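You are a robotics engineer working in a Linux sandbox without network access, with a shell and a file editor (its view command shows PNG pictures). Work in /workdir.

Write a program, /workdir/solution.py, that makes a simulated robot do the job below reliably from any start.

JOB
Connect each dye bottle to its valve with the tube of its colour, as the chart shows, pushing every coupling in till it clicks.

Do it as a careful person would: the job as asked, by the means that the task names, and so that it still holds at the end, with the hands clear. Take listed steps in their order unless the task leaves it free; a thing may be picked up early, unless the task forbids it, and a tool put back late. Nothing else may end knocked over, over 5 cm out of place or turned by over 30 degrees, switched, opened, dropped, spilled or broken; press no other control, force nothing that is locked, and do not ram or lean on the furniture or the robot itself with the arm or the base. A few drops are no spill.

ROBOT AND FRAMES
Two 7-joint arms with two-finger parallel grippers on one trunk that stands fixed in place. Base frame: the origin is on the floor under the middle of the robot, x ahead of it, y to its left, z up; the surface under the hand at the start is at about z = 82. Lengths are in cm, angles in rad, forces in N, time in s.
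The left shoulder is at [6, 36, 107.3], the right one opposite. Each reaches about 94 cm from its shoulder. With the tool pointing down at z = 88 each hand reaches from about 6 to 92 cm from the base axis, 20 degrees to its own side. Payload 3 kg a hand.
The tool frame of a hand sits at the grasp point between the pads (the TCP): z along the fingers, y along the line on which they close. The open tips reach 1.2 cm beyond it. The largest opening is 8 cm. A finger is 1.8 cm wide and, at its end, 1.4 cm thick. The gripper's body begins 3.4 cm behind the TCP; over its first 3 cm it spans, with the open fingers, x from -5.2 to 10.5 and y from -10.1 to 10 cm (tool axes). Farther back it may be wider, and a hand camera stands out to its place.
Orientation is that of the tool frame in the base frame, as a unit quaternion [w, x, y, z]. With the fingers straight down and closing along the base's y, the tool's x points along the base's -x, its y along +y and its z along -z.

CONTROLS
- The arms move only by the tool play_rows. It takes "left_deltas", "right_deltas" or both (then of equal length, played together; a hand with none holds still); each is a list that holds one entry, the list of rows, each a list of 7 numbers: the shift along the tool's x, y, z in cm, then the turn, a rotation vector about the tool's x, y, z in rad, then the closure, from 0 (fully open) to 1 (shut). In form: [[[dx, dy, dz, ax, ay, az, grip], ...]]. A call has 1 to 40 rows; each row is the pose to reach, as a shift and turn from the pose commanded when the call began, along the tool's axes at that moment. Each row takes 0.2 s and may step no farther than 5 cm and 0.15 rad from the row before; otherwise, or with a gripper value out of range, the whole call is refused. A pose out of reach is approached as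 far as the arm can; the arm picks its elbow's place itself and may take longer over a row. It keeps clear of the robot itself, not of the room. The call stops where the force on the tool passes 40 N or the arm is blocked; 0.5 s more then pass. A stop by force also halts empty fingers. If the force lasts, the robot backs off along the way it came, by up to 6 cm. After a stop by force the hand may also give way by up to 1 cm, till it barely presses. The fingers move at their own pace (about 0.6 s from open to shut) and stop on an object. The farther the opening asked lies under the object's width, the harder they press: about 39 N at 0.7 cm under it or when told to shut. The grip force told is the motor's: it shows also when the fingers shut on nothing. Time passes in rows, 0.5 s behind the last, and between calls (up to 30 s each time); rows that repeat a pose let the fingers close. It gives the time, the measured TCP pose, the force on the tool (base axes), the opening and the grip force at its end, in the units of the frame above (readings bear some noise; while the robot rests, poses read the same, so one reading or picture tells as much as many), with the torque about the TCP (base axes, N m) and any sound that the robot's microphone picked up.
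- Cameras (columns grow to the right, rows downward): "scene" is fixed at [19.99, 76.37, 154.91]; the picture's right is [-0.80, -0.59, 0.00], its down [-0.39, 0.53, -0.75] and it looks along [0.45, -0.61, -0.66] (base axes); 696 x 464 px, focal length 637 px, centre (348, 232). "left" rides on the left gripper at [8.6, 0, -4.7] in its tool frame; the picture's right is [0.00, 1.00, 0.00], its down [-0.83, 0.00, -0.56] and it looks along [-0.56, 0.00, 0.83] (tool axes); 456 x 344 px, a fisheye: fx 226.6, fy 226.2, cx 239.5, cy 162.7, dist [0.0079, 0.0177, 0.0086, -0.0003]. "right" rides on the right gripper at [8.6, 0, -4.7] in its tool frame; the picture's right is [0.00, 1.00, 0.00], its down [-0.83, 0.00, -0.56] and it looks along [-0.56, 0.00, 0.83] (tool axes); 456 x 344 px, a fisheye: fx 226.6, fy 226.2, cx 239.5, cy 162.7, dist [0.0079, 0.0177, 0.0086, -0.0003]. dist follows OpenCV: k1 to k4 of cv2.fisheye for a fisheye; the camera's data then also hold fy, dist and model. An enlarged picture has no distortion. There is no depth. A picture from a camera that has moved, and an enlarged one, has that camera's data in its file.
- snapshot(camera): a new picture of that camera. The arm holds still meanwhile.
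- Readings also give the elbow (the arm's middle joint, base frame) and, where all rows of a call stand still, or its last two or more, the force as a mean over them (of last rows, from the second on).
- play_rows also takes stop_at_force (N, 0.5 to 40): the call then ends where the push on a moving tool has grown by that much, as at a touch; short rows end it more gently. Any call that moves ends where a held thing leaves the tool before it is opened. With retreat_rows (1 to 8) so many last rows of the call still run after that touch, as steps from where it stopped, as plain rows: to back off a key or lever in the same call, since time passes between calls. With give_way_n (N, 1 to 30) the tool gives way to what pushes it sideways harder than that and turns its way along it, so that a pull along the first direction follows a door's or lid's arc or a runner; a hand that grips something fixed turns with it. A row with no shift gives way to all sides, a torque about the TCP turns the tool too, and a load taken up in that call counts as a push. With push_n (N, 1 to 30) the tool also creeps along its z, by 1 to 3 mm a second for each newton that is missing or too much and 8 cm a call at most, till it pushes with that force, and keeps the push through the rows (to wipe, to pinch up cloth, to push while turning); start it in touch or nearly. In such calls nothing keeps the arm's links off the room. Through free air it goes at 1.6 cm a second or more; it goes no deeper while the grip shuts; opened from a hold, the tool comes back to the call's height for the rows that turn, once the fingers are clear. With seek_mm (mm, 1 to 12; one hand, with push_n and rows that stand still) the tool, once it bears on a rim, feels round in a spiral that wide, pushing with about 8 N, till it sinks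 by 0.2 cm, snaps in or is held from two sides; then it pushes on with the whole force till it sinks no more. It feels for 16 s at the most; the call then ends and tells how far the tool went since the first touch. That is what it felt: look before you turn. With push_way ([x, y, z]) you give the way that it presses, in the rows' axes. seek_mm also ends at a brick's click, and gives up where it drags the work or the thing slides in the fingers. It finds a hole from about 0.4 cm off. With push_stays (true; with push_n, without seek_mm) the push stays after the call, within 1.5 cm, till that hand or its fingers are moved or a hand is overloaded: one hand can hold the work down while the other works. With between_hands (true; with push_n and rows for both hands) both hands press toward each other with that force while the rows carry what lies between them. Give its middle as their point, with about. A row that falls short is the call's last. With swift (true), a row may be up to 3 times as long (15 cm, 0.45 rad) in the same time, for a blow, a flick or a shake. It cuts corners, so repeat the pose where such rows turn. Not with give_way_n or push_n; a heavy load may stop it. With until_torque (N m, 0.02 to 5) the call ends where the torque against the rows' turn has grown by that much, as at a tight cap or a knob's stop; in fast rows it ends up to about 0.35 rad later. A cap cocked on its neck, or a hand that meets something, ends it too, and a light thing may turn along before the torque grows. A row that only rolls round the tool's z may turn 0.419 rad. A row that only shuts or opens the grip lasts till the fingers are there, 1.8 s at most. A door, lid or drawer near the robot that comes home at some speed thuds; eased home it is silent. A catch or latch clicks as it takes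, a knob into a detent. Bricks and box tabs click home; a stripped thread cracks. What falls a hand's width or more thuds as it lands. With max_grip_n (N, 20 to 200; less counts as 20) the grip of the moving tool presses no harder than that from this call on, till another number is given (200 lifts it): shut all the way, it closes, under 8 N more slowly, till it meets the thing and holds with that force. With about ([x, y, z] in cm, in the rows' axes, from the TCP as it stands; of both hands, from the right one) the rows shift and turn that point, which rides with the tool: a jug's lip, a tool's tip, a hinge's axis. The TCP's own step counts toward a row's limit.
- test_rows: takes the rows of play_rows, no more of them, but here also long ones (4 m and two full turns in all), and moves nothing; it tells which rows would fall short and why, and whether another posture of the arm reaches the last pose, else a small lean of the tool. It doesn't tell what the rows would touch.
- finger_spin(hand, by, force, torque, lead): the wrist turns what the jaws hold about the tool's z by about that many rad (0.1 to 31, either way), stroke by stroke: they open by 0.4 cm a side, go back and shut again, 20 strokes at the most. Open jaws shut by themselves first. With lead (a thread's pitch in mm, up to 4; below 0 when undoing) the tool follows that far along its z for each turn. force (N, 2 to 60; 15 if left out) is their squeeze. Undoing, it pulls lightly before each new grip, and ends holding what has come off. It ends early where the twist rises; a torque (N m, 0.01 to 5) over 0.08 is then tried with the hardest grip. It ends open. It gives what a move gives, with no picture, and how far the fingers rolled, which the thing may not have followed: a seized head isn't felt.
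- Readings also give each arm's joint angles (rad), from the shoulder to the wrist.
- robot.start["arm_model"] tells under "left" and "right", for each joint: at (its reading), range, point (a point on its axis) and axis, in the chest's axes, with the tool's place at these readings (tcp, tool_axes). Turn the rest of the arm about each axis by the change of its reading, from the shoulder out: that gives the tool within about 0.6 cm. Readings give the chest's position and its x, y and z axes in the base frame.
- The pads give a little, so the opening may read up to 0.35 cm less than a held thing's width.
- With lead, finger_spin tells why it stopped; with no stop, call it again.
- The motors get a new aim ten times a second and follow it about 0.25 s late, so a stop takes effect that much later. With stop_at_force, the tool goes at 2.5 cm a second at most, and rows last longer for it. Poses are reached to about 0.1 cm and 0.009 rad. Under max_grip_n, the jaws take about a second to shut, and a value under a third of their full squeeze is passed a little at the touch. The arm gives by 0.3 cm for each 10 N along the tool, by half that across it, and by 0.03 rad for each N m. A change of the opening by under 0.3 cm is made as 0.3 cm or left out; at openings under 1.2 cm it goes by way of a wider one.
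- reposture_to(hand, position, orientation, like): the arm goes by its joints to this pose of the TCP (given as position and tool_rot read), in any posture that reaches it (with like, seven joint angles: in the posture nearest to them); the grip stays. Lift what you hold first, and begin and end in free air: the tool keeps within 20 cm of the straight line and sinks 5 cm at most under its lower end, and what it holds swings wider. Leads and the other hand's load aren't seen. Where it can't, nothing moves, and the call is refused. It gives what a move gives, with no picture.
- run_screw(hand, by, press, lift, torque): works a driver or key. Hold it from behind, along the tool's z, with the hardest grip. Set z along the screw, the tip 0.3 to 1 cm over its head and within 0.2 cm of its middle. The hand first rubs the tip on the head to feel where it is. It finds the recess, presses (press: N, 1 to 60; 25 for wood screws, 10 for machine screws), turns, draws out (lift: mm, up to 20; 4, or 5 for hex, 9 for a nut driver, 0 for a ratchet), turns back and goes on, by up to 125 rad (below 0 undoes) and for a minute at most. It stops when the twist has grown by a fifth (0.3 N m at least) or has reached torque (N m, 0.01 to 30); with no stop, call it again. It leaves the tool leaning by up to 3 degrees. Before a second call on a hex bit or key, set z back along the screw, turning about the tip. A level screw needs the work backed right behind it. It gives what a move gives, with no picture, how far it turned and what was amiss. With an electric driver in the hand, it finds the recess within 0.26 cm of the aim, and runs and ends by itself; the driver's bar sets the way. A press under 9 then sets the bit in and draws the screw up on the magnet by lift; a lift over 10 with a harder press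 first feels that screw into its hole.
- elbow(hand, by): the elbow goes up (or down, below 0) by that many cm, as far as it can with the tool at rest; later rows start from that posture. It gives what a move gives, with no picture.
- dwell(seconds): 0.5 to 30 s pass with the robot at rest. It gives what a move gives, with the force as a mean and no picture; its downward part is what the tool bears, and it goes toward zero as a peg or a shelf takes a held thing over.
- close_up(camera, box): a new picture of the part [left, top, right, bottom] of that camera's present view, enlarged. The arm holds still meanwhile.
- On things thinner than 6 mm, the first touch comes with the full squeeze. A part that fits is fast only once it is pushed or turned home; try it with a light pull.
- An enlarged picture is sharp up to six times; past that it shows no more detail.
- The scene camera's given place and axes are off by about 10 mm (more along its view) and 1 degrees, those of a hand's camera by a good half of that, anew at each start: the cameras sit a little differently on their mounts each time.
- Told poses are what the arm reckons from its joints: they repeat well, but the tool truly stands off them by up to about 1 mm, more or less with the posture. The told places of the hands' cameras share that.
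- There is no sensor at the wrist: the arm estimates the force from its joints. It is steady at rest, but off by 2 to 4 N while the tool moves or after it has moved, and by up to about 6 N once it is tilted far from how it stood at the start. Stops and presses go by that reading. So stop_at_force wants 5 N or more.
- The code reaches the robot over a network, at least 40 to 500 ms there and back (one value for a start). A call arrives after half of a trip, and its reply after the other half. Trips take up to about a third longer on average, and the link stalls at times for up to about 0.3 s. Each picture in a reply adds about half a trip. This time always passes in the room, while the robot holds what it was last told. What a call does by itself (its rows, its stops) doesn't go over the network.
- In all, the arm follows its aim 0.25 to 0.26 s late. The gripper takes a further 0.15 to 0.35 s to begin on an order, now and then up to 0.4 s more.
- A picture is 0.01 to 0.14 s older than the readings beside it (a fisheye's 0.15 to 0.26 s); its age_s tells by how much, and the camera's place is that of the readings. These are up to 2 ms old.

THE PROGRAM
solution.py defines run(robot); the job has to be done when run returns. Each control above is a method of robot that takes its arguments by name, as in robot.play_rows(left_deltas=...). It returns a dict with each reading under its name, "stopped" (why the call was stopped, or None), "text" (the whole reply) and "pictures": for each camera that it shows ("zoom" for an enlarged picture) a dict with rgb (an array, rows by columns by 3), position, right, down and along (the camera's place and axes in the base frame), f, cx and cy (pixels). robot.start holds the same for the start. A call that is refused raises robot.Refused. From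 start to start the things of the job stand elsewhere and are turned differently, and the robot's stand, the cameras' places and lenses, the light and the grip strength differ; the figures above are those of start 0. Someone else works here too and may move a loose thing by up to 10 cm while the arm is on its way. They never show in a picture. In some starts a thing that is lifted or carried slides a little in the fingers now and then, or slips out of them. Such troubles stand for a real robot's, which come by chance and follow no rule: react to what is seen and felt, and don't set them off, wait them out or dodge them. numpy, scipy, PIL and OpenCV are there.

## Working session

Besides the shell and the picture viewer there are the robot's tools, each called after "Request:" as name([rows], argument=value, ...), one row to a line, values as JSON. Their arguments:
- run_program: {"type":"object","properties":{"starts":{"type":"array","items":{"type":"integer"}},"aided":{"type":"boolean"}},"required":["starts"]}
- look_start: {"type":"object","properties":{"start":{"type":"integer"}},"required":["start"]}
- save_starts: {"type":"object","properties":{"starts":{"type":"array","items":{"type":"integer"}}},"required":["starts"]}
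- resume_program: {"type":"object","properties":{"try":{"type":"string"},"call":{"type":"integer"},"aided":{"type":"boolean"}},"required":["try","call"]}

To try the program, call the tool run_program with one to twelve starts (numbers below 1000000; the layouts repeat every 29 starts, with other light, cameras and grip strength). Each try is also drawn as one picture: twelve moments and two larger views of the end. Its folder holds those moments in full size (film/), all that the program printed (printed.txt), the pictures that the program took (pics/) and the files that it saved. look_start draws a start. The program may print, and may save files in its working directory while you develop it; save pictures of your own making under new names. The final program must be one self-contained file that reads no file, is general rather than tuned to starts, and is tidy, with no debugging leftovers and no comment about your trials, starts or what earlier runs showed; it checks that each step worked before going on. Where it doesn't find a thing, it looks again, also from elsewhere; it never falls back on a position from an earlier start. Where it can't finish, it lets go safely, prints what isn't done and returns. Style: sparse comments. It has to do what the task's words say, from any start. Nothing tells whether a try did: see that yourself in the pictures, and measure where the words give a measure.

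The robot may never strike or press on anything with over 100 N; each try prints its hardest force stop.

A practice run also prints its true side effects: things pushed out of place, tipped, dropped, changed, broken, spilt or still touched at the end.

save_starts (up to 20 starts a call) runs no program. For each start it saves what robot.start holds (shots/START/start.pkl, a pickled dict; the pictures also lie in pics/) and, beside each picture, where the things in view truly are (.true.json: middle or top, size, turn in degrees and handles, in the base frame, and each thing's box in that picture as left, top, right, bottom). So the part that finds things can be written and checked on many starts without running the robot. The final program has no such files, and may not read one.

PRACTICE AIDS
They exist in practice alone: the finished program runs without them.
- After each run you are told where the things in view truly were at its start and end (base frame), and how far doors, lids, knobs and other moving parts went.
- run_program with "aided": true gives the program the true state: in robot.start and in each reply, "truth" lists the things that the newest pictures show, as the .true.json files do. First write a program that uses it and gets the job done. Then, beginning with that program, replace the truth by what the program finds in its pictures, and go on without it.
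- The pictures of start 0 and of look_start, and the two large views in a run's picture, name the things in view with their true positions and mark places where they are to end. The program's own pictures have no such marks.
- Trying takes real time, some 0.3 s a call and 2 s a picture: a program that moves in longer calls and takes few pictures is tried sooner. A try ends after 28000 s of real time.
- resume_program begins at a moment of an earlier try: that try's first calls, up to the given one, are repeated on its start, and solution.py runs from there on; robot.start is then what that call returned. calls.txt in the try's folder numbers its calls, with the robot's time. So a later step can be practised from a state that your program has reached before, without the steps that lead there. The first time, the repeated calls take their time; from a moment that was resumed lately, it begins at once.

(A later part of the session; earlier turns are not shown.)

View /workdir/pics/m_rest.png

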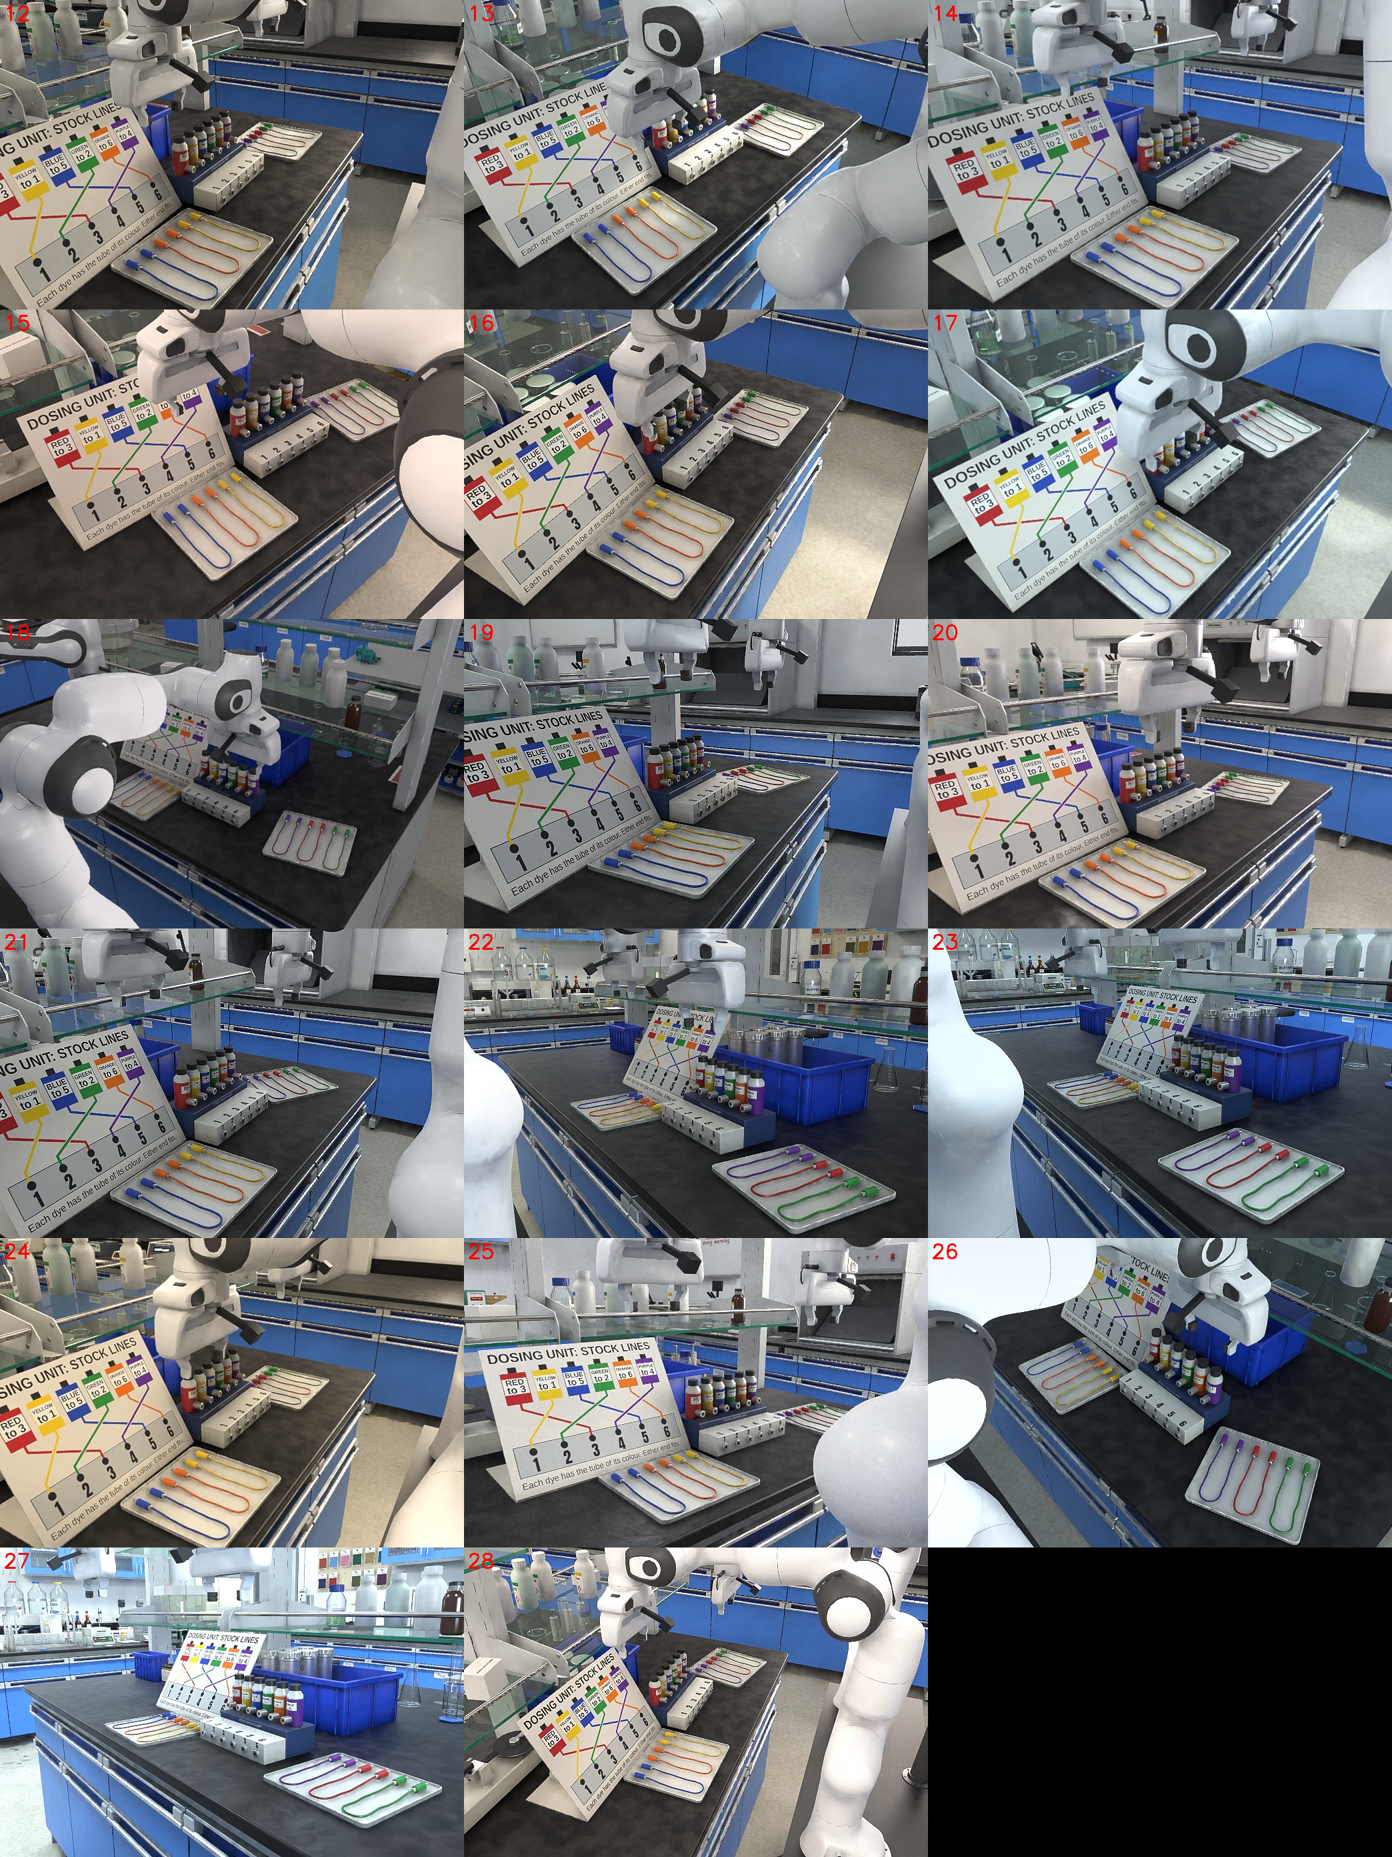

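```bash
mkdir -p /workdir/dev; cd /workdir; cat > dev/base.py <<'EOF'
import numpy as np, cv2, pickle, time
from scipy.spatial.transform import Rotation as Rot

def quat_mat(q):
    return Rot.from_quat([q[1], q[2], q[3], q[0]]).as_matrix()
DOWN = np.diag([-1.0, 1.0, -1.0])
def tool_rot(yaw=0.0, lean=0.0):
    return Rot.from_euler('z', yaw).as_matrix() @ Rot.from_euler('y', -lean).as_matrix() @ DOWN

class Bot:
    def __init__(s, robot):
        s.r = robot; s.st = dict(robot.start); s.grip = {'left':0.0,'right':0.0}; s.n=0
    def take(s, rep):
        s.st.update({k:v for k,v in rep.items()}); return rep
    def pose(s, h):
        return np.array(s.st[h+'_position'], float), quat_mat(s.st[h+'_tool_rot'])
    def rows(s, h, p, R, step=4.0, turn=0.13):
        p0,R0 = s.pose(h)
        d = R0.T@(np.array(p,float)-p0); w = Rot.from_matrix(R0.T@R).as_rotvec()
        n = max(1,int(np.ceil(max(np.linalg.norm(d)/step, np.linalg.norm(w)/turn))))
        return [[*map(float,d*k/n),*map(float,w*k/n),s.grip[h]] for k in range(1,n+1)]
    def move(s, h, p=None, R=None, width=None, step=4.0, hold=0, **kw):
        p0,R0 = s.pose(h)
        if p is None: p=p0
        if R is None: R=R0
        if width is not None: s.grip[h]=float(np.clip(1-width/8,0,1))
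        rows = s.rows(h,p,R,step)
        rows += [rows[-1]]*hold
        rep = s.take(s.r.play_rows(**{h+'_deltas':[rows]}, **kw))
        print('move',h,np.round(p,2),'->',rep[h+'_position'],'F',rep[h+'_contact_force'],'w',rep[h+'_gripper_width'],'stop',rep['stopped'],'t',rep['time'])
        return rep
    def snap(s, cam, name, box=None):
        rep = s.take(s.r.snapshot(camera=cam) if box is None else s.r.close_up(camera=cam, box=box))
        pic = rep['pictures'][cam if box is None else 'zoom']
        pickle.dump(rep, open(name+'.pkl','wb'))
        return pic
EOF
cat > dev/e1.py <<'EOF'
def run(robot):
    b=Bot(robot)
    t=time.time()
    r=b.move('left',[45,40,115]); print(r['text']); print(r.keys(), r['pictures'].keys())
    b.move('right',[55,-3,108],tool_rot(0,0))
    b.snap('right','a0')
    b.snap('right','a0z',[140,40,340,190])
    b.move('right',[52,-3,100],tool_rot(0,0.4))
    b.snap('right','a1')
    b.snap('right','a1z',[120,0,360,180])
    b.move('right',[50,-3,94],tool_rot(0,0.5))
    b.snap('right','a2')
    p=b.snap('right','a2z',[120,0,360,180]); print({k:(v if k!='rgb' else v.shape) for k,v in p.items()}); print(b.st['text'])
    b.move('right',[50,-12,94],tool_rot(0,0.5))
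    b.snap('right','a3')
    b.snap('right','a3z',[180,40,300,130])
    b.snap('scene','s1')
    b.move('right',[50,-30,112],tool_rot(0,0))
    b.snap('scene','s2')
    b.snap('scene','s2z',[300,120,480,290])
    print(time.time()-t)
EOF
cat dev/base.py dev/e1.py > solution.py
```

```text
(no output)
```

Request:
run_program(starts=[0], aided=true)

```text
start 0: the program ran to its end; ended at 10 s after 17 calls; force stops 0; side effects: none; picture: runs/004_start0/film.png
truly, at the start (base frame, cm): red tube middle [65.5, -28.7, 82.8]; red coupling middle [75.4, -32.5, 83.2], turned -122.0 degrees; red coupling middle [73.4, -35.9, 83.2], turned -122.0 degrees; yellow tube middle [53.1, 21.4, 82.8]; yellow coupling middle [63.6, 23.5, 83.2], turned -90.0 degrees; yellow coupling middle [63.6, 19.5, 83.2], turned -90.0 degrees; blue tube middle [53.1, 37.5, 82.8]; blue coupling middle [63.6, 39.5, 83.2], turned -90.0 degrees; blue coupling middle [63.6, 35.5, 83.2], turned -90.0 degrees; green tube middle [61.3, -35.5, 82.8]; green coupling middle [71.3, -39.3, 83.2], turned -122.0 degrees; green coupling middle [69.2, -42.7, 83.2], turned -122.0 degrees; orange tube middle [53.1, 29.4, 82.8]; orange coupling middle [63.6, 31.5, 83.2], turned -90.0 degrees; orange coupling middle [63.6, 27.5, 83.2], turned -90.0 degrees; purple tube middle [69.6, -21.9, 82.8]
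truly, at the end (base frame, cm): red tube middle [65.5, -28.7, 82.8]; red coupling middle [75.4, -32.5, 83.2], turned -122.0 degrees; red coupling middle [73.4, -35.9, 83.2], turned -122.0 degrees; yellow tube middle [53.1, 21.4, 82.8]; yellow coupling middle [63.6, 23.5, 83.2], turned -90.0 degrees; yellow coupling middle [63.6, 19.5, 83.2], turned -90.0 degrees; blue tube middle [53.1, 37.5, 82.8]; blue coupling middle [63.6, 39.5, 83.2], turned -90.0 degrees; blue coupling middle [63.6, 35.5, 83.2], turned -90.0 degrees; green tube middle [61.3, -35.5, 82.8]; green coupling middle [71.3, -39.3, 83.2], turned -122.0 degrees; green coupling middle [69.2, -42.7, 83.2], turned -122.0 degrees; orange tube middle [53.1, 29.4, 82.8]; orange coupling middle [63.6, 31.5, 83.2], turned -90.0 degrees; orange coupling middle [63.6, 27.5, 83.2], turned -90.0 degrees; purple tube middle [69.6, -21.9, 82.8]
move left [ 45  40 115] -> [44.97, 40.01, 114.97] F [0.4, -0.8, -0.8] w 7.99 stop None t 1.4
time: 1.4
left_position: [44.97, 40.01, 114.97]
left_tool_rot: [0.001, 0.001, 1.0, -0.001]
left_contact_force: [0.4, -0.8, -0.8]
left_torque: [0.23, -0.23, 0.21]
left_gripper_width: 7.99
left_grip_force: 0.0
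left_joint angles: [-0.066, -0.529, -0.031, 2.389, -0.014, 1.279, -0.091]
left_elbow: [-2.8, 35.71, 138.7]
right_position: [59.48, -14.08, 117.94]
right_tool_rot: [0.0, 0.001, 1.0, 0.0]
right_contact_force: [0.8, -1.5, -0.9]
right_torque: [0.06, 0.39, 0.05]
right_gripper_width: 7.99
right_grip_force: 0.0
right_joint angles: [0.312, 0.047, 0.079, 1.731, -0.003, 1.363, 0.393]
right_elbow: [14.99, -32.42, 138.5]
left joints allow a turn about the tool's z of: [4.538, -3.142]
chest position: [0.02, -0.02, 107.3]
chest axes: [[1.0, 0.0, -0.0002], [0.0, 1.0, 0.0001], [0.0002, -0.0001, 1.0]]
dict_keys(['stopped', 'text', 'time', 'left_position', 'left_tool_rot', 'left_contact_force', 'left_torque', 'left_gripper_width', 'left_grip_force', 'left_joint angles', 'left_elbow', 'right_position', 'right_tool_rot', 'right_contact_force', 'right_torque', 'right_gripper_width', 'right_grip_force', 'right_joint angles', 'right_elbow', "left joints allow a turn about the tool's z of", 'chest position', 'chest axes', 'truth', 'pictures']) dict_keys([])
move right [ 55  -3 108] -> [54.97, -2.99, 108.04] F [1.5, 0.8, -0.8] w 7.99 stop None t 2.8
move right [ 52  -3 100] -> [51.95, -2.94, 99.98] F [0.2, 1.6, -0.3] w 7.99 stop None t 4.5
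move right [50 -3 94] -> [49.98, -3.0, 94.06] F [0.7, 1.4, -0.3] w 7.99 stop None t 5.7
{'position': array([40.34, -2.97, 94.04]), 'right': array([0.001 , 1.    , 0.0023]), 'down': array([ 0.458 , -0.0024,  0.8889]), 'along': array([ 8.889e-01,  3.000e-04, -4.580e-01]), 'f': 320.9, 'cx': 226.6, 'cy': 369.2, 'age_s': 0.248, 'rgb': (456, 456, 3)}
1.42 times; it has an f, cx and cy of its own
move right [ 50 -12  94] -> [50.03, -12.09, 93.95] F [-0.5, 0.8, -0.6] w 7.99 stop None t 7.4
move right [ 50 -30 112] -> [49.92, -29.89, 111.92] F [1.4, -0.2, -0.4] w 7.99 stop None t 9.8
25.285473823547363
```

```bash
cd /workdir; ls -R runs/004_start0 | head -80; cat runs/004_start0/calls.txt | cut -c1-200; cat > dev/mont.py <<'EOF'
import sys, numpy as np, cv2
def mont(files, out, cols=3, w=600):
    ims=[]
    for f in files:
        im=cv2.imread(f) if isinstance(f,str) else f
        s=w/im.shape[1]; im=cv2.resize(im,None,fx=s,fy=s,interpolation=cv2.INTER_CUBIC)
        if isinstance(f,str): cv2.putText(im,f.split('/')[-1][:-4],(3,14),0,.5,(0,255,255),1)
        ims.append(im)
    rows=[]
    for i in range(0,len(ims),cols):
        r=ims[i:i+cols]; H=max(x.shape[0] for x in r)
        r=[np.pad(x,((0,H-x.shape[0]),(0,max(0,w-x.shape[1])),(0,0)))[:,:w] for x in r]
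        while len(r)<cols: r.append(r[0]*0)
        rows.append(np.hstack(r))
    cv2.imwrite(out,np.vstack(rows))
if __name__=='__main__':
    mont(sys.argv[4:],sys.argv[1],int(sys.argv[2]),int(sys.argv[3]))
EOF
python3 dev/mont.py pics/m.png 3 600 $(ls runs/004_start0/pics/*.png | grep -v 000_)
```

```text
runs/004_start0:
a0.pkl
a0z.pkl
a1.pkl
a1z.pkl
a2.pkl
a2z.pkl
a3.pkl
a3z.pkl
calls.txt
film
film.png
pics
printed.txt
s1.pkl
s2.pkl
s2z.pkl
solution.py

runs/004_start0/film:
00_0s.png
01_0s.png
02_6s.png
03_6s.png
04_6s.png
05_8s.png
06_8s.png
07_10s.png
08_10s.png
09_10s.png
10_10s.png
11_10s.png

runs/004_start0/pics:
000_left.json
000_left.png
000_right.json
000_right.png
000_scene.json
000_scene.png
003_right.json
003_right.png
004_zoom.json
004_zoom.png
006_right.json
006_right.png
007_zoom.json
007_zoom.png
010_right.json
010_right.png
011_zoom.json
011_zoom.png
013_right.json
013_right.png
014_zoom.json
014_zoom.png
015_scene.json
015_scene.png
017_scene.json
017_scene.png
018_zoom.json
018_zoom.png
1 1.4 s play_rows
2 2.8 s play_rows
3 2.9 s snapshot
4 3.0 s close_up
5 4.5 s play_rows
6 4.5 s snapshot
7 4.7 s close_up
8 5.7 s play_rows
9 5.8 s snapshot
10 5.9 s close_up
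11 7.4 s play_rows
12 7.5 s snapshot
13 7.6 s close_up
14 7.8 s snapshot
15 9.8 s play_rows
16 9.9 s snapshot
17 10.0 s close_up
```

View /workdir/pics/m.png

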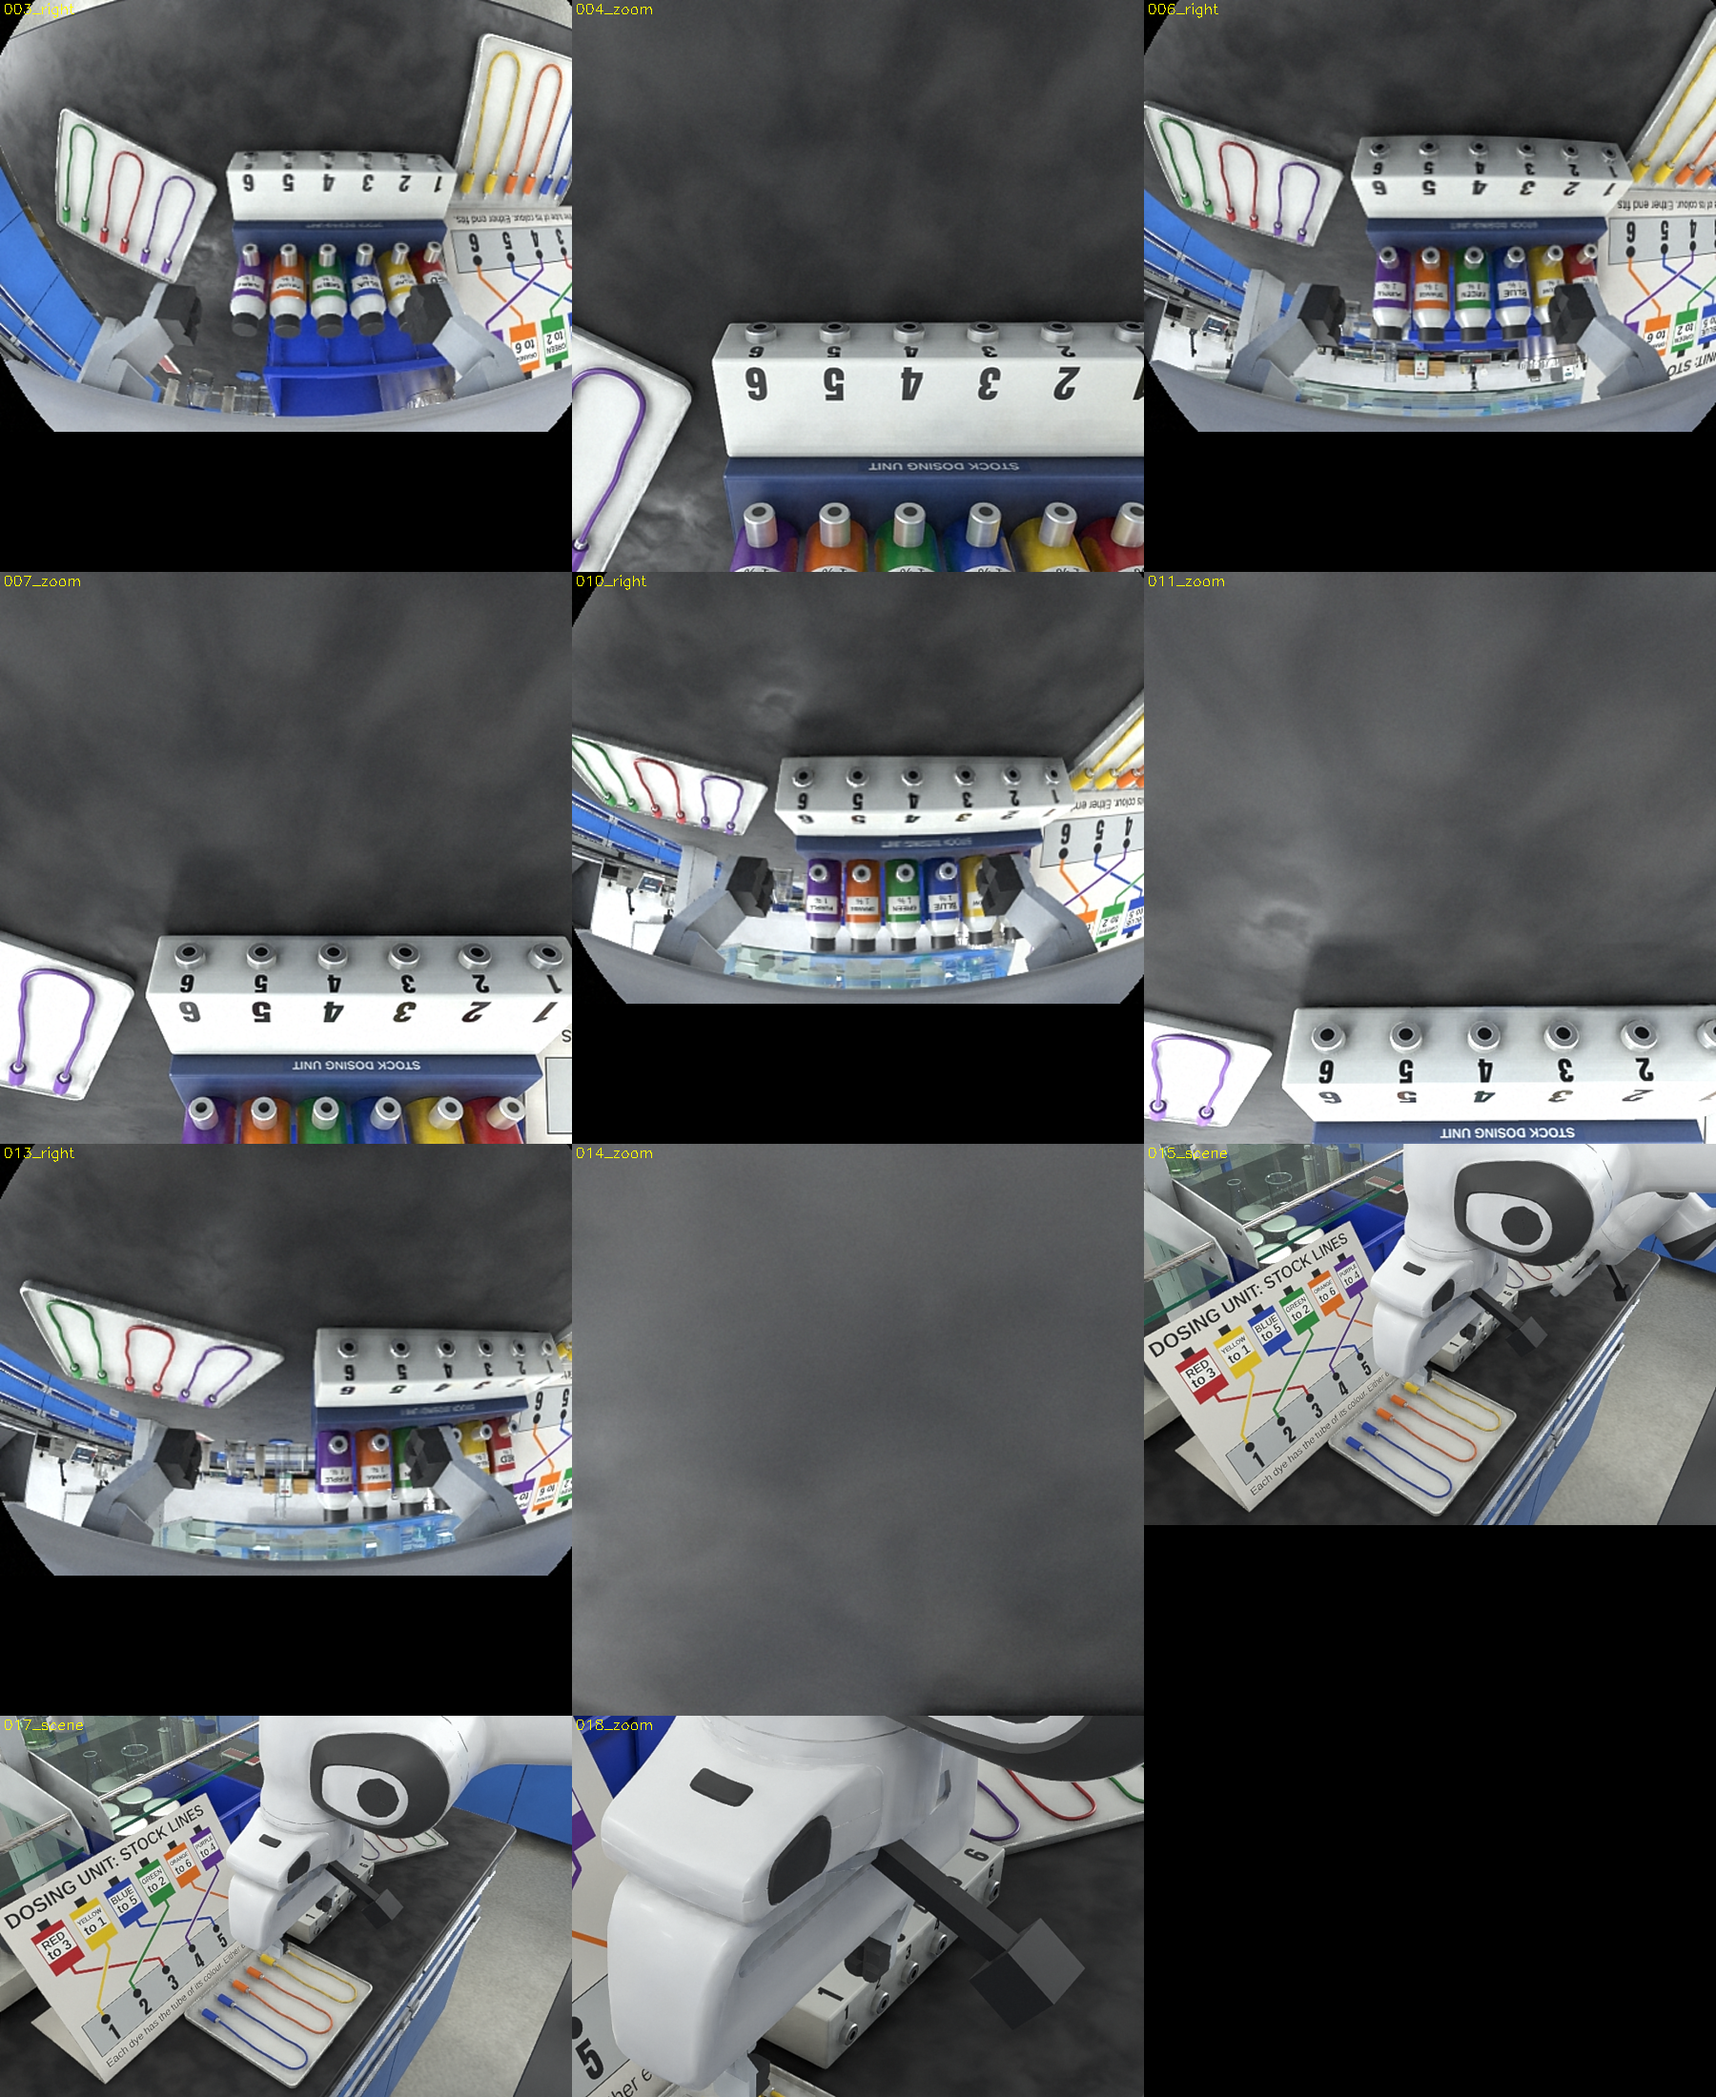

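```bash
cd /workdir; cat > dev/cam.py <<'EOF'
import numpy as np, cv2, pickle
class View:
    def __init__(s, pic):
        s.rgb=pic['rgb']; s.o=np.array(pic['position'],float)
        A=np.array([pic['right'],pic['down'],pic['along']],float)
        u,_,vt=np.linalg.svd(A); s.A=u@vt
        s.f=np.array([pic['f'],pic.get('fy',pic['f'])]); s.c=np.array([pic['cx'],pic['cy']])
        s.k=np.array(pic['dist']) if pic.get('model')=='fisheye' else None
    def proj(s,P):
        q=(np.asarray(P,float)-s.o)@s.A.T
        if s.k is None: return q[...,:2]/q[...,2:]*s.f+s.c
        r=np.hypot(q[...,0],q[...,1])+1e-9; t=np.arctan2(r,q[...,2]); t2=t*t
        d=t*(1+t2*(s.k[0]+t2*(s.k[1]+t2*(s.k[2]+t2*s.k[3]))))
        return q[...,:2]*(d/r)[...,None]*s.f+s.c
    def ray(s,uv):
        m=(np.asarray(uv,float)-s.c)/s.f
        if s.k is None: q=np.concatenate([m,np.ones_like(m[...,:1])],-1)
        else:
            d=np.linalg.norm(m,axis=-1)+1e-9; t=d.copy()
            for _ in range(12):
                t2=t*t; t=d/(1+t2*(s.k[0]+t2*(s.k[1]+t2*(s.k[2]+t2*s.k[3]))))
            q=np.concatenate([m*(np.sin(t)/d)[...,None],np.cos(t)[...,None]],-1)
        q=q@s.A
        return q/np.linalg.norm(q,axis=-1,keepdims=True)
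    def at_z(s,uv,z):
        r=s.ray(uv); return s.o+r*((z-s.o[2])/r[...,2])[...,None]
def load(f):
    d=pickle.load(open(f,'rb')); return View(list(d['pictures'].values())[0])
def tri(obs):
    M=np.zeros((3,3));b=np.zeros(3)
    for v,uv in obs:
        r=v.ray(uv); P=np.eye(3)-np.outer(r,r); M+=P; b+=P@v.o
    X=np.linalg.solve(M,b)
    return X,[np.round(v.proj(X)-uv,1) for v,uv in obs]
EOF
cat > /tmp/t.py <<'EOF'
import sys; sys.path.insert(0,'dev')
from cam import *
D='runs/004_start0/'
V={n:load(D+n+'.pkl') for n in ('a0','a0z','a1','a1z','a2','a2z','a3')}
def blobs(v):
    g=v.rgb.max(2)
    out=[]
    m=(g<110).astype(np.uint8)
    n,l,st,c=cv2.connectedComponentsWithStats(m,connectivity=4)
    for i in range(1,n):
        if 6<st[i,4]<200 and st[i,4]/(st[i,2]*st[i,3])>0.65: out.append((np.round(c[i],1).tolist(),int(st[i,4])))
    return out
for n,v in V.items(): print(n,v.o,blobs(v))
EOF
python3 /tmp/t.py
```

```text
a0 [ 46.54  -2.89 112.74] [([56.0, 114.5], 14), ([73.0, 136.0], 17), ([198.0, 132.3], 20), ([229.3, 132.0], 24), ([260.9, 132.0], 21), ([113.0, 136.0], 11), ([292.2, 132.5], 17), ([54.0, 142.5], 20), ([87.0, 155.0], 7), ([447.1, 192.5], 8), ([346.5, 195.4], 18), ([320.0, 196.5], 18), ([198.8, 197.5], 19), ([229.6, 197.7], 17), ([260.8, 197.7], 19), ([291.4, 197.4], 21), ([406.6, 204.8], 35), ([380.0, 207.3], 45), ([302.0, 287.4], 16), ([294.5, 288.5], 8), ([444.4, 290.9], 34), ([420.3, 299.3], 35), ([182.8, 311.4], 31)]
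a0z [ 46.54  -2.91 112.73] [([255.0, 265.5], 8), ([313.4, 265.5], 16), ([146.8, 280.0], 74), ([208.6, 280.0], 69), ([269.8, 279.9], 68), ([299.2, 371.1], 12), ([307.8, 371.2], 8), ([336.9, 371.2], 10), ([148.6, 407.6], 70), ([208.9, 407.4], 70), ([269.2, 407.4], 69), ([329.6, 407.4], 72), ([389.9, 407.3], 67), ([450.2, 407.2], 64)]
a1 [ 42.35  -2.98 100.98] [([396.6, 128.3], 7), ([62.0, 133.0], 9), ([186.4, 133.5], 61), ([226.4, 133.2], 62), ([267.4, 133.3], 64), ([34.4, 154.7], 7), ([455.0, 181.0], 11), ([387.7, 184.2], 76), ([437.0, 195.8], 31), ([414.4, 198.0], 41), ([387.3, 200.3], 47), ([356.1, 199.1], 22), ([328.1, 200.6], 27), ([193.9, 202.1], 39), ([296.5, 201.9], 41), ([228.0, 202.7], 39), ([263.0, 202.5], 38), ([235.5, 235.1], 10), ([270.3, 241.9], 66), ([70.5, 257.3], 15), ([48.0, 266.0], 9), ([447.9, 275.0], 18), ([427.7, 281.3], 26), ([187.1, 284.2], 19), ([334.5, 284.0], 8), ([177.7, 287.8], 18), ([310.4, 296.8], 55), ([262.7, 305.0], 7), ([202.3, 332.4], 7)]
a1z [ 42.4   -2.98 101.02] [([207.7, 302.4], 67), ([149.0, 327.5], 105), ([207.6, 327.6], 105), ([207.9, 350.3], 156), ([286.1, 392.9], 8), ([309.9, 393.0], 13), ([318.3, 392.9], 7), ([417.0, 419.5], 10), ([92.2, 423.1], 8), ([160.1, 426.6], 58), ([210.0, 426.5], 60), ([259.8, 426.6], 57), ([309.5, 426.5], 58), ([359.1, 426.6], 56), ([408.8, 426.5], 54), ([58.4, 436.8], 11)]
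a2 [40.37 -2.97 94.13] [([183.6, 182.0], 80), ([227.3, 182.2], 80), ([271.7, 181.8], 83), ([441.7, 216.1], 28), ([391.2, 224.0], 45), ([43.9, 221.6], 7), ([299.6, 237.6], 30), ([195.8, 239.1], 34), ([230.2, 239.7], 36), ([265.6, 239.4], 30), ([43.5, 243.5], 10), ([29.6, 248.7], 7), ([179.2, 258.9], 38), ([303.0, 264.8], 12), ([237.3, 268.6], 7), ([345.9, 288.1], 35), ([328.7, 291.2], 116), ([298.7, 295.0], 127), ([287.4, 294.2], 25), ([202.4, 296.9], 153), ([255.5, 296.5], 20), ([266.8, 297.4], 139), ([234.4, 297.9], 148)]
a2z [40.34 -2.97 94.04] [([96.8, 182.2], 11), ([130.8, 195.0], 8), ([222.0, 366.0], 21), ([271.1, 367.6], 87), ([333.9, 367.4], 87), ([396.5, 367.0], 85), ([454.6, 365.5], 10), ([145.7, 368.6], 88), ([208.3, 368.3], 87), ([271.4, 397.1], 136), ([145.1, 397.9], 143), ([208.5, 397.7], 139), ([213.5, 415.5], 10), ([325.0, 420.7], 9), ([385.4, 420.8], 12), ([447.0, 441.0], 15)]
a3 [ 40.39 -12.05  93.96] [([356.7, 180.1], 58), ([278.3, 181.9], 87), ([320.1, 181.3], 68), ([171.4, 211.3], 7), ([448.6, 215.4], 25), ([427.3, 218.8], 32), ([409.5, 225.3], 15), ([387.7, 228.6], 22), ([363.6, 231.6], 16), ([34.0, 237.9], 137), ([303.5, 237.5], 32), ([269.9, 238.6], 38), ([164.6, 237.9], 16), ([195.4, 239.6], 8), ([244.2, 243.8], 12), ([46.5, 242.8], 12), ([32.6, 247.7], 7), ([234.5, 259.6], 18), ([164.2, 262.5], 19), ([188.5, 270.0], 8), ([348.5, 286.5], 42), ([331.4, 290.7], 120), ([320.6, 291.1], 38), ([301.7, 294.6], 139), ([291.0, 293.8], 28), ([270.3, 296.8], 143), ([259.4, 296.2], 19), ([159.0, 312.0], 7)]
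```

```bash
cd /workdir; cat > /tmp/t.py <<'EOF'
import sys; sys.path.insert(0,'dev')
from cam import *
np.set_printoptions(precision=2,suppress=True)
D='runs/004_start0/'
V={n:load(D+n+'.pkl') for n in ('a0','a0z','a1','a1z','a2','a2z','a3')}
for i,o in enumerate([
 dict(a0z=(148.6,407.6),a1z=(160.1,426.6),a2=(195.8,239.1),a3=(269.9,238.6),a0=(198.8,197.5),a1=(193.9,202.1)),
 dict(a0z=(208.9,407.4),a1z=(210,426.5),a2=(230.2,239.7),a3=(303.5,237.5),a0=(229.6,197.7),a1=(228,202.7)),
 dict(a0z=(269.2,407.4),a1z=(259.8,426.6),a2=(265.6,239.4)),
 dict(a0z=(329.6,407.4),a1z=(309.5,426.5),a2=(299.6,237.6)),
 dict(a0z=(389.9,407.3),a1z=(359.1,426.6)),
 dict(a0z=(450.2,407.2),a1z=(408.8,426.5)),
 dict(a1z=(207.7,302.4),a2z=(208.3,368.3),a0z=(208.5,260)),
 dict(a1z=(150,302.4),a2z=(145.7,368.6),a0z=(148,260)),
]):
    print(tri([(V[k],np.array(u)) for k,u in o.items()]))
# rectified views
v=V['a0']
xs=np.arange(80,40,-.04); ys=np.arange(30,-25,-.04)
for nm,z in (('t',86.3),):
    P=np.stack([*np.meshgrid(xs,ys,indexing='ij'),np.full((len(xs),len(ys)),z)],-1)
    uv=v.proj(P).astype(np.float32)
    im=cv2.remap(v.rgb,uv[...,0],uv[...,1],cv2.INTER_CUBIC)
ims=[cv2.resize(np.rot90(V[n].rgb,2)[a:b],None,fx=2.5,fy=2.5,interpolation=cv2.INTER_CUBIC) for n,a,b in (('a0z',0,220),('a2z',0,130))]
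cv2.imwrite('pics/m.png',np.vstack(ims)[...,::-1])
EOF
python3 /tmp/t.py
```

```text
(array([67.49, -8.37, 90.42]), [array([0. , 0.7]), array([ 0.5, -0.6]), array([-1.9, -0.4]), array([0.5, 0.4]), array([0.8, 0.1]), array([0.1, 0.1])])
(array([67.47, -4.21, 90.42]), [array([-0.4,  0.6]), array([ 0.5, -0.6]), array([-1.7, -0.1]), array([0.7, 0. ]), array([0.5, 0.1]), array([0.3, 0. ])])
(array([67.38,  0.03, 90.47]), [array([0.4, 0.2]), array([ 1.5, -0.5]), array([-1.3,  0.2])])
(array([67.44,  4.21, 90.42]), [array([0.1, 0.3]), array([ 1.7, -0.7]), array([-1.2,  0.3])])
(array([67.3 ,  8.23, 90.55]), [array([-1.3,  0.2]), array([ 1.1, -0. ])])
(array([67.32, 12.39, 90.53]), [array([-1.5,  0.3]), array([ 1.3, -0. ])])
(array([59.14, -4.21, 84.34]), [array([ 0.5, -1.2]), array([-0.6,  0.8]), array([0.1, 0.6])])
(array([59.15, -8.39, 84.34]), [array([ 0.1, -1.2]), array([-1.4,  0.7]), array([1.1, 0.8])])
```

View /workdir/pics/m.png

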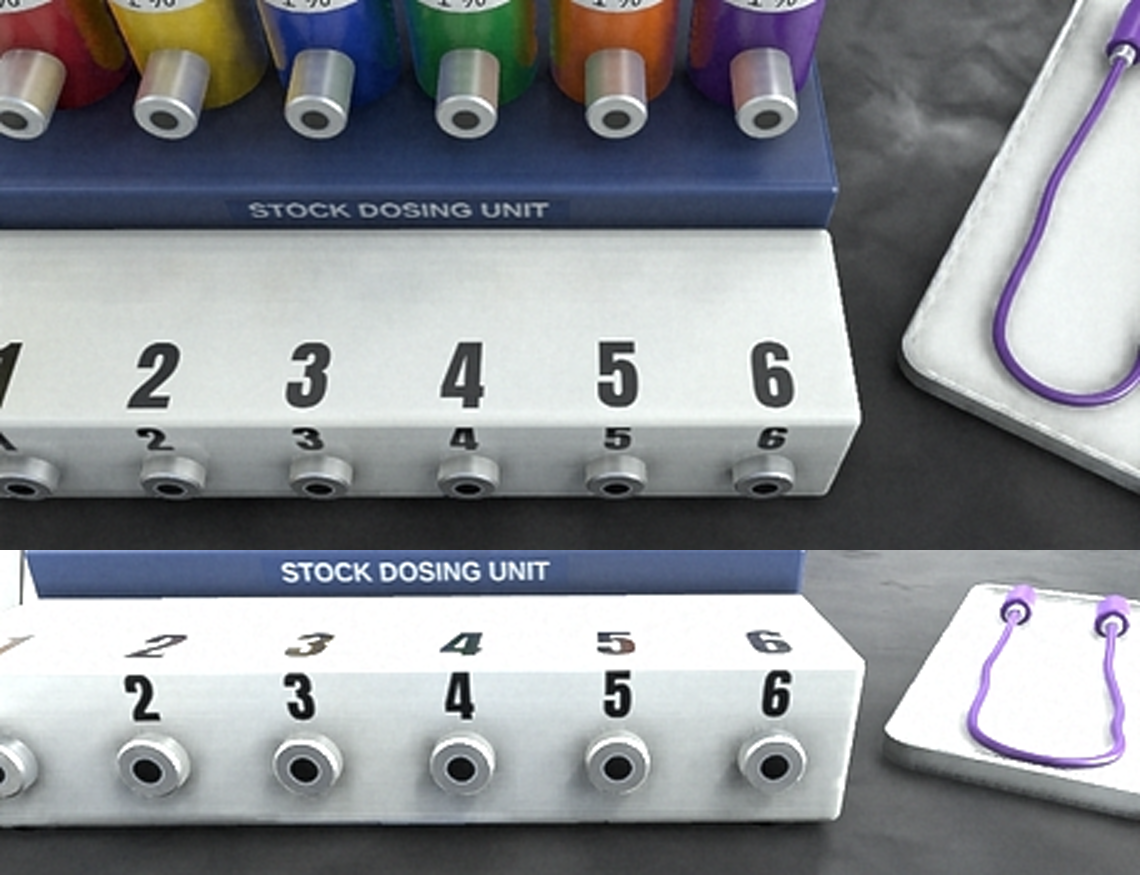

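```bash
cd /workdir; cat > dev/e2.py <<'EOF'
def run(robot):
    b=Bot(robot)
    # left camera looks along -y at the right hand
    b.move('right',[55,-10,105],tool_rot(0,0))
    R=tool_rot(-np.pi/2,0.97)
    b.move('left',[55,22,112],R)
    p=b.snap('left','h0')
    b.snap('left','h0z',[140,60,340,260])
    b.move('right',width=1.4,hold=4)
    b.snap('right','f0')
    b.snap('left','h1z',[180,120,300,240])
    b.move('left',[55,35,110],tool_rot(0,0))
    b.move('left',[63,25.5,92],tool_rot(0,0.0))
    b.snap('left','c0')
    b.snap('left','c0z',[180,60,300,180])
    b.move('left',[66,25.5,90],tool_rot(-np.pi/2,0.0)) if 0 else None
    b.move('left',[50,35,110],tool_rot(0,0))
    b.move('right',[62,-30,100],tool_rot(np.pi/2-0.3,0.6),width=8)
    b.snap('right','u0')
    b.snap('right','u0z',[140,100,340,300])
    b.move('right',[60,-20,112],tool_rot(0,0.9))
    b.snap('right','g0')
    b.move('right',[60,-20,124],tool_rot(0,0.7))
    b.snap('right','g1')
EOF
cat dev/base.py dev/e2.py > solution.py
```

```text
(no output)
```

Request:
run_program(starts=[0])

```text
start 0: the program ran to its end; ended at 25 s after 19 calls; force stops 0; side effects: none; picture: runs/005_start0/film.png
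truly, at the start (base frame, cm): red tube middle [65.5, -28.7, 82.8]; red coupling middle [75.4, -32.5, 83.2], turned -122.0 degrees; red coupling middle [73.4, -35.9, 83.2], turned -122.0 degrees; yellow tube middle [53.1, 21.4, 82.8]; yellow coupling middle [63.6, 23.5, 83.2], turned -90.0 degrees; yellow coupling middle [63.6, 19.5, 83.2], turned -90.0 degrees; blue tube middle [53.1, 37.5, 82.8]; blue coupling middle [63.6, 39.5, 83.2], turned -90.0 degrees; blue coupling middle [63.6, 35.5, 83.2], turned -90.0 degrees; green tube middle [61.3, -35.5, 82.8]; green coupling middle [71.3, -39.3, 83.2], turned -122.0 degrees; green coupling middle [69.2, -42.7, 83.2], turned -122.0 degrees; orange tube middle [53.1, 29.4, 82.8]; orange coupling middle [63.6, 31.5, 83.2], turned -90.0 degrees; orange coupling middle [63.6, 27.5, 83.2], turned -90.0 degrees; purple tube middle [69.6, -21.9, 82.8]
truly, at the end (base frame, cm): red tube middle [65.5, -28.7, 82.8]; red coupling middle [75.4, -32.5, 83.2], turned -122.0 degrees; red coupling middle [73.4, -35.9, 83.2], turned -122.0 degrees; yellow tube middle [53.1, 21.4, 82.8]; yellow coupling middle [63.6, 23.5, 83.2], turned -90.0 degrees; yellow coupling middle [63.6, 19.5, 83.2], turned -90.0 degrees; blue tube middle [53.1, 37.5, 82.8]; blue coupling middle [63.6, 39.5, 83.2], turned -90.0 degrees; blue coupling middle [63.6, 35.5, 83.2], turned -90.0 degrees; green tube middle [61.3, -35.5, 82.8]; green coupling middle [71.3, -39.3, 83.2], turned -122.0 degrees; green coupling middle [69.2, -42.7, 83.2], turned -122.0 degrees; orange tube middle [53.1, 29.4, 82.8]; orange coupling middle [63.6, 31.5, 83.2], turned -90.0 degrees; orange coupling middle [63.6, 27.5, 83.2], turned -90.0 degrees; purple tube middle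 [69.6, -21.9, 82.8]
move right [ 55 -10 105] -> [55.02, -10.01, 104.96] F [0.2, -1.0, -0.5] w 7.99 stop None t 1.4
move left [ 55  22 112] -> [55.05, 22.05, 112.06] F [0.3, -1.2, 2.1] w 7.99 stop None t 4.8
move right [ 54.98  -9.99 104.98] -> [55.0, -10.0, 104.98] F [0.7, -0.6, -1.0] w 1.37 stop None t 7.4
move left [ 55  35 110] -> [55.07, 34.98, 109.98] F [-0.4, -0.7, 0.8] w 7.99 stop None t 11.2
move left [63.  25.5 92. ] -> [62.92, 25.33, 92.08] F [-0.6, -0.3, -0.1] w 7.99 stop None t 13.0
move left [ 50  35 110] -> [49.89, 35.08, 109.88] F [0.2, -0.4, -0.5] w 7.99 stop None t 15.2
move right [ 62 -30 100] -> [62.03, -30.01, 100.08] F [2.3, 2.5, -0.7] w 7.99 stop None t 18.2
move right [ 60 -20 112] -> [60.15, -19.99, 111.89] F [2.4, 1.7, -0.7] w 7.99 stop None t 22.1
move right [ 60 -20 124] -> [60.02, -19.95, 123.97] F [1.8, -0.1, -0.7] w 7.99 stop None t 24.4
```

```bash
cd /workdir; cat > /tmp/t.py <<'EOF'
import sys; sys.path.insert(0,'dev')
from cam import *
from mont import mont
D='runs/005_start0/'
ims=[]
for n in ('h0z','h1z','c0z','u0z','f0','c0','g0','g1'):
    v=load(D+n+'.pkl'); print(n,v.o,v.f,v.c); ims.append(np.ascontiguousarray(v.rgb[...,::-1]))
mont(ims,'pics/m.png',4,456)
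EOF
python3 /tmp/t.py
```

```text
h0z [ 55.06  30.84 107.71] [449.4 449.4] [226.4 234.8]
h1z [ 55.06  30.83 107.71] [808.4 808.4] [226.  159.6]
c0z [54.39 25.37 96.85] [783.6 783.6] [225.6 392.6]
u0z [ 59.31 -39.33  99.08] [422.9 422.9] [226.5 135.1]
f0 [ 46.57  -9.96 109.71] [226.6 226.2] [239.5 162.7]
c0 [54.39 25.34 96.86] [226.6 226.2] [239.5 162.7]
g0 [ 51.24 -19.95 108.15] [226.6 226.2] [239.5 162.7]
g1 [ 50.54 -19.96 122.05] [226.6 226.2] [239.5 162.7]
```

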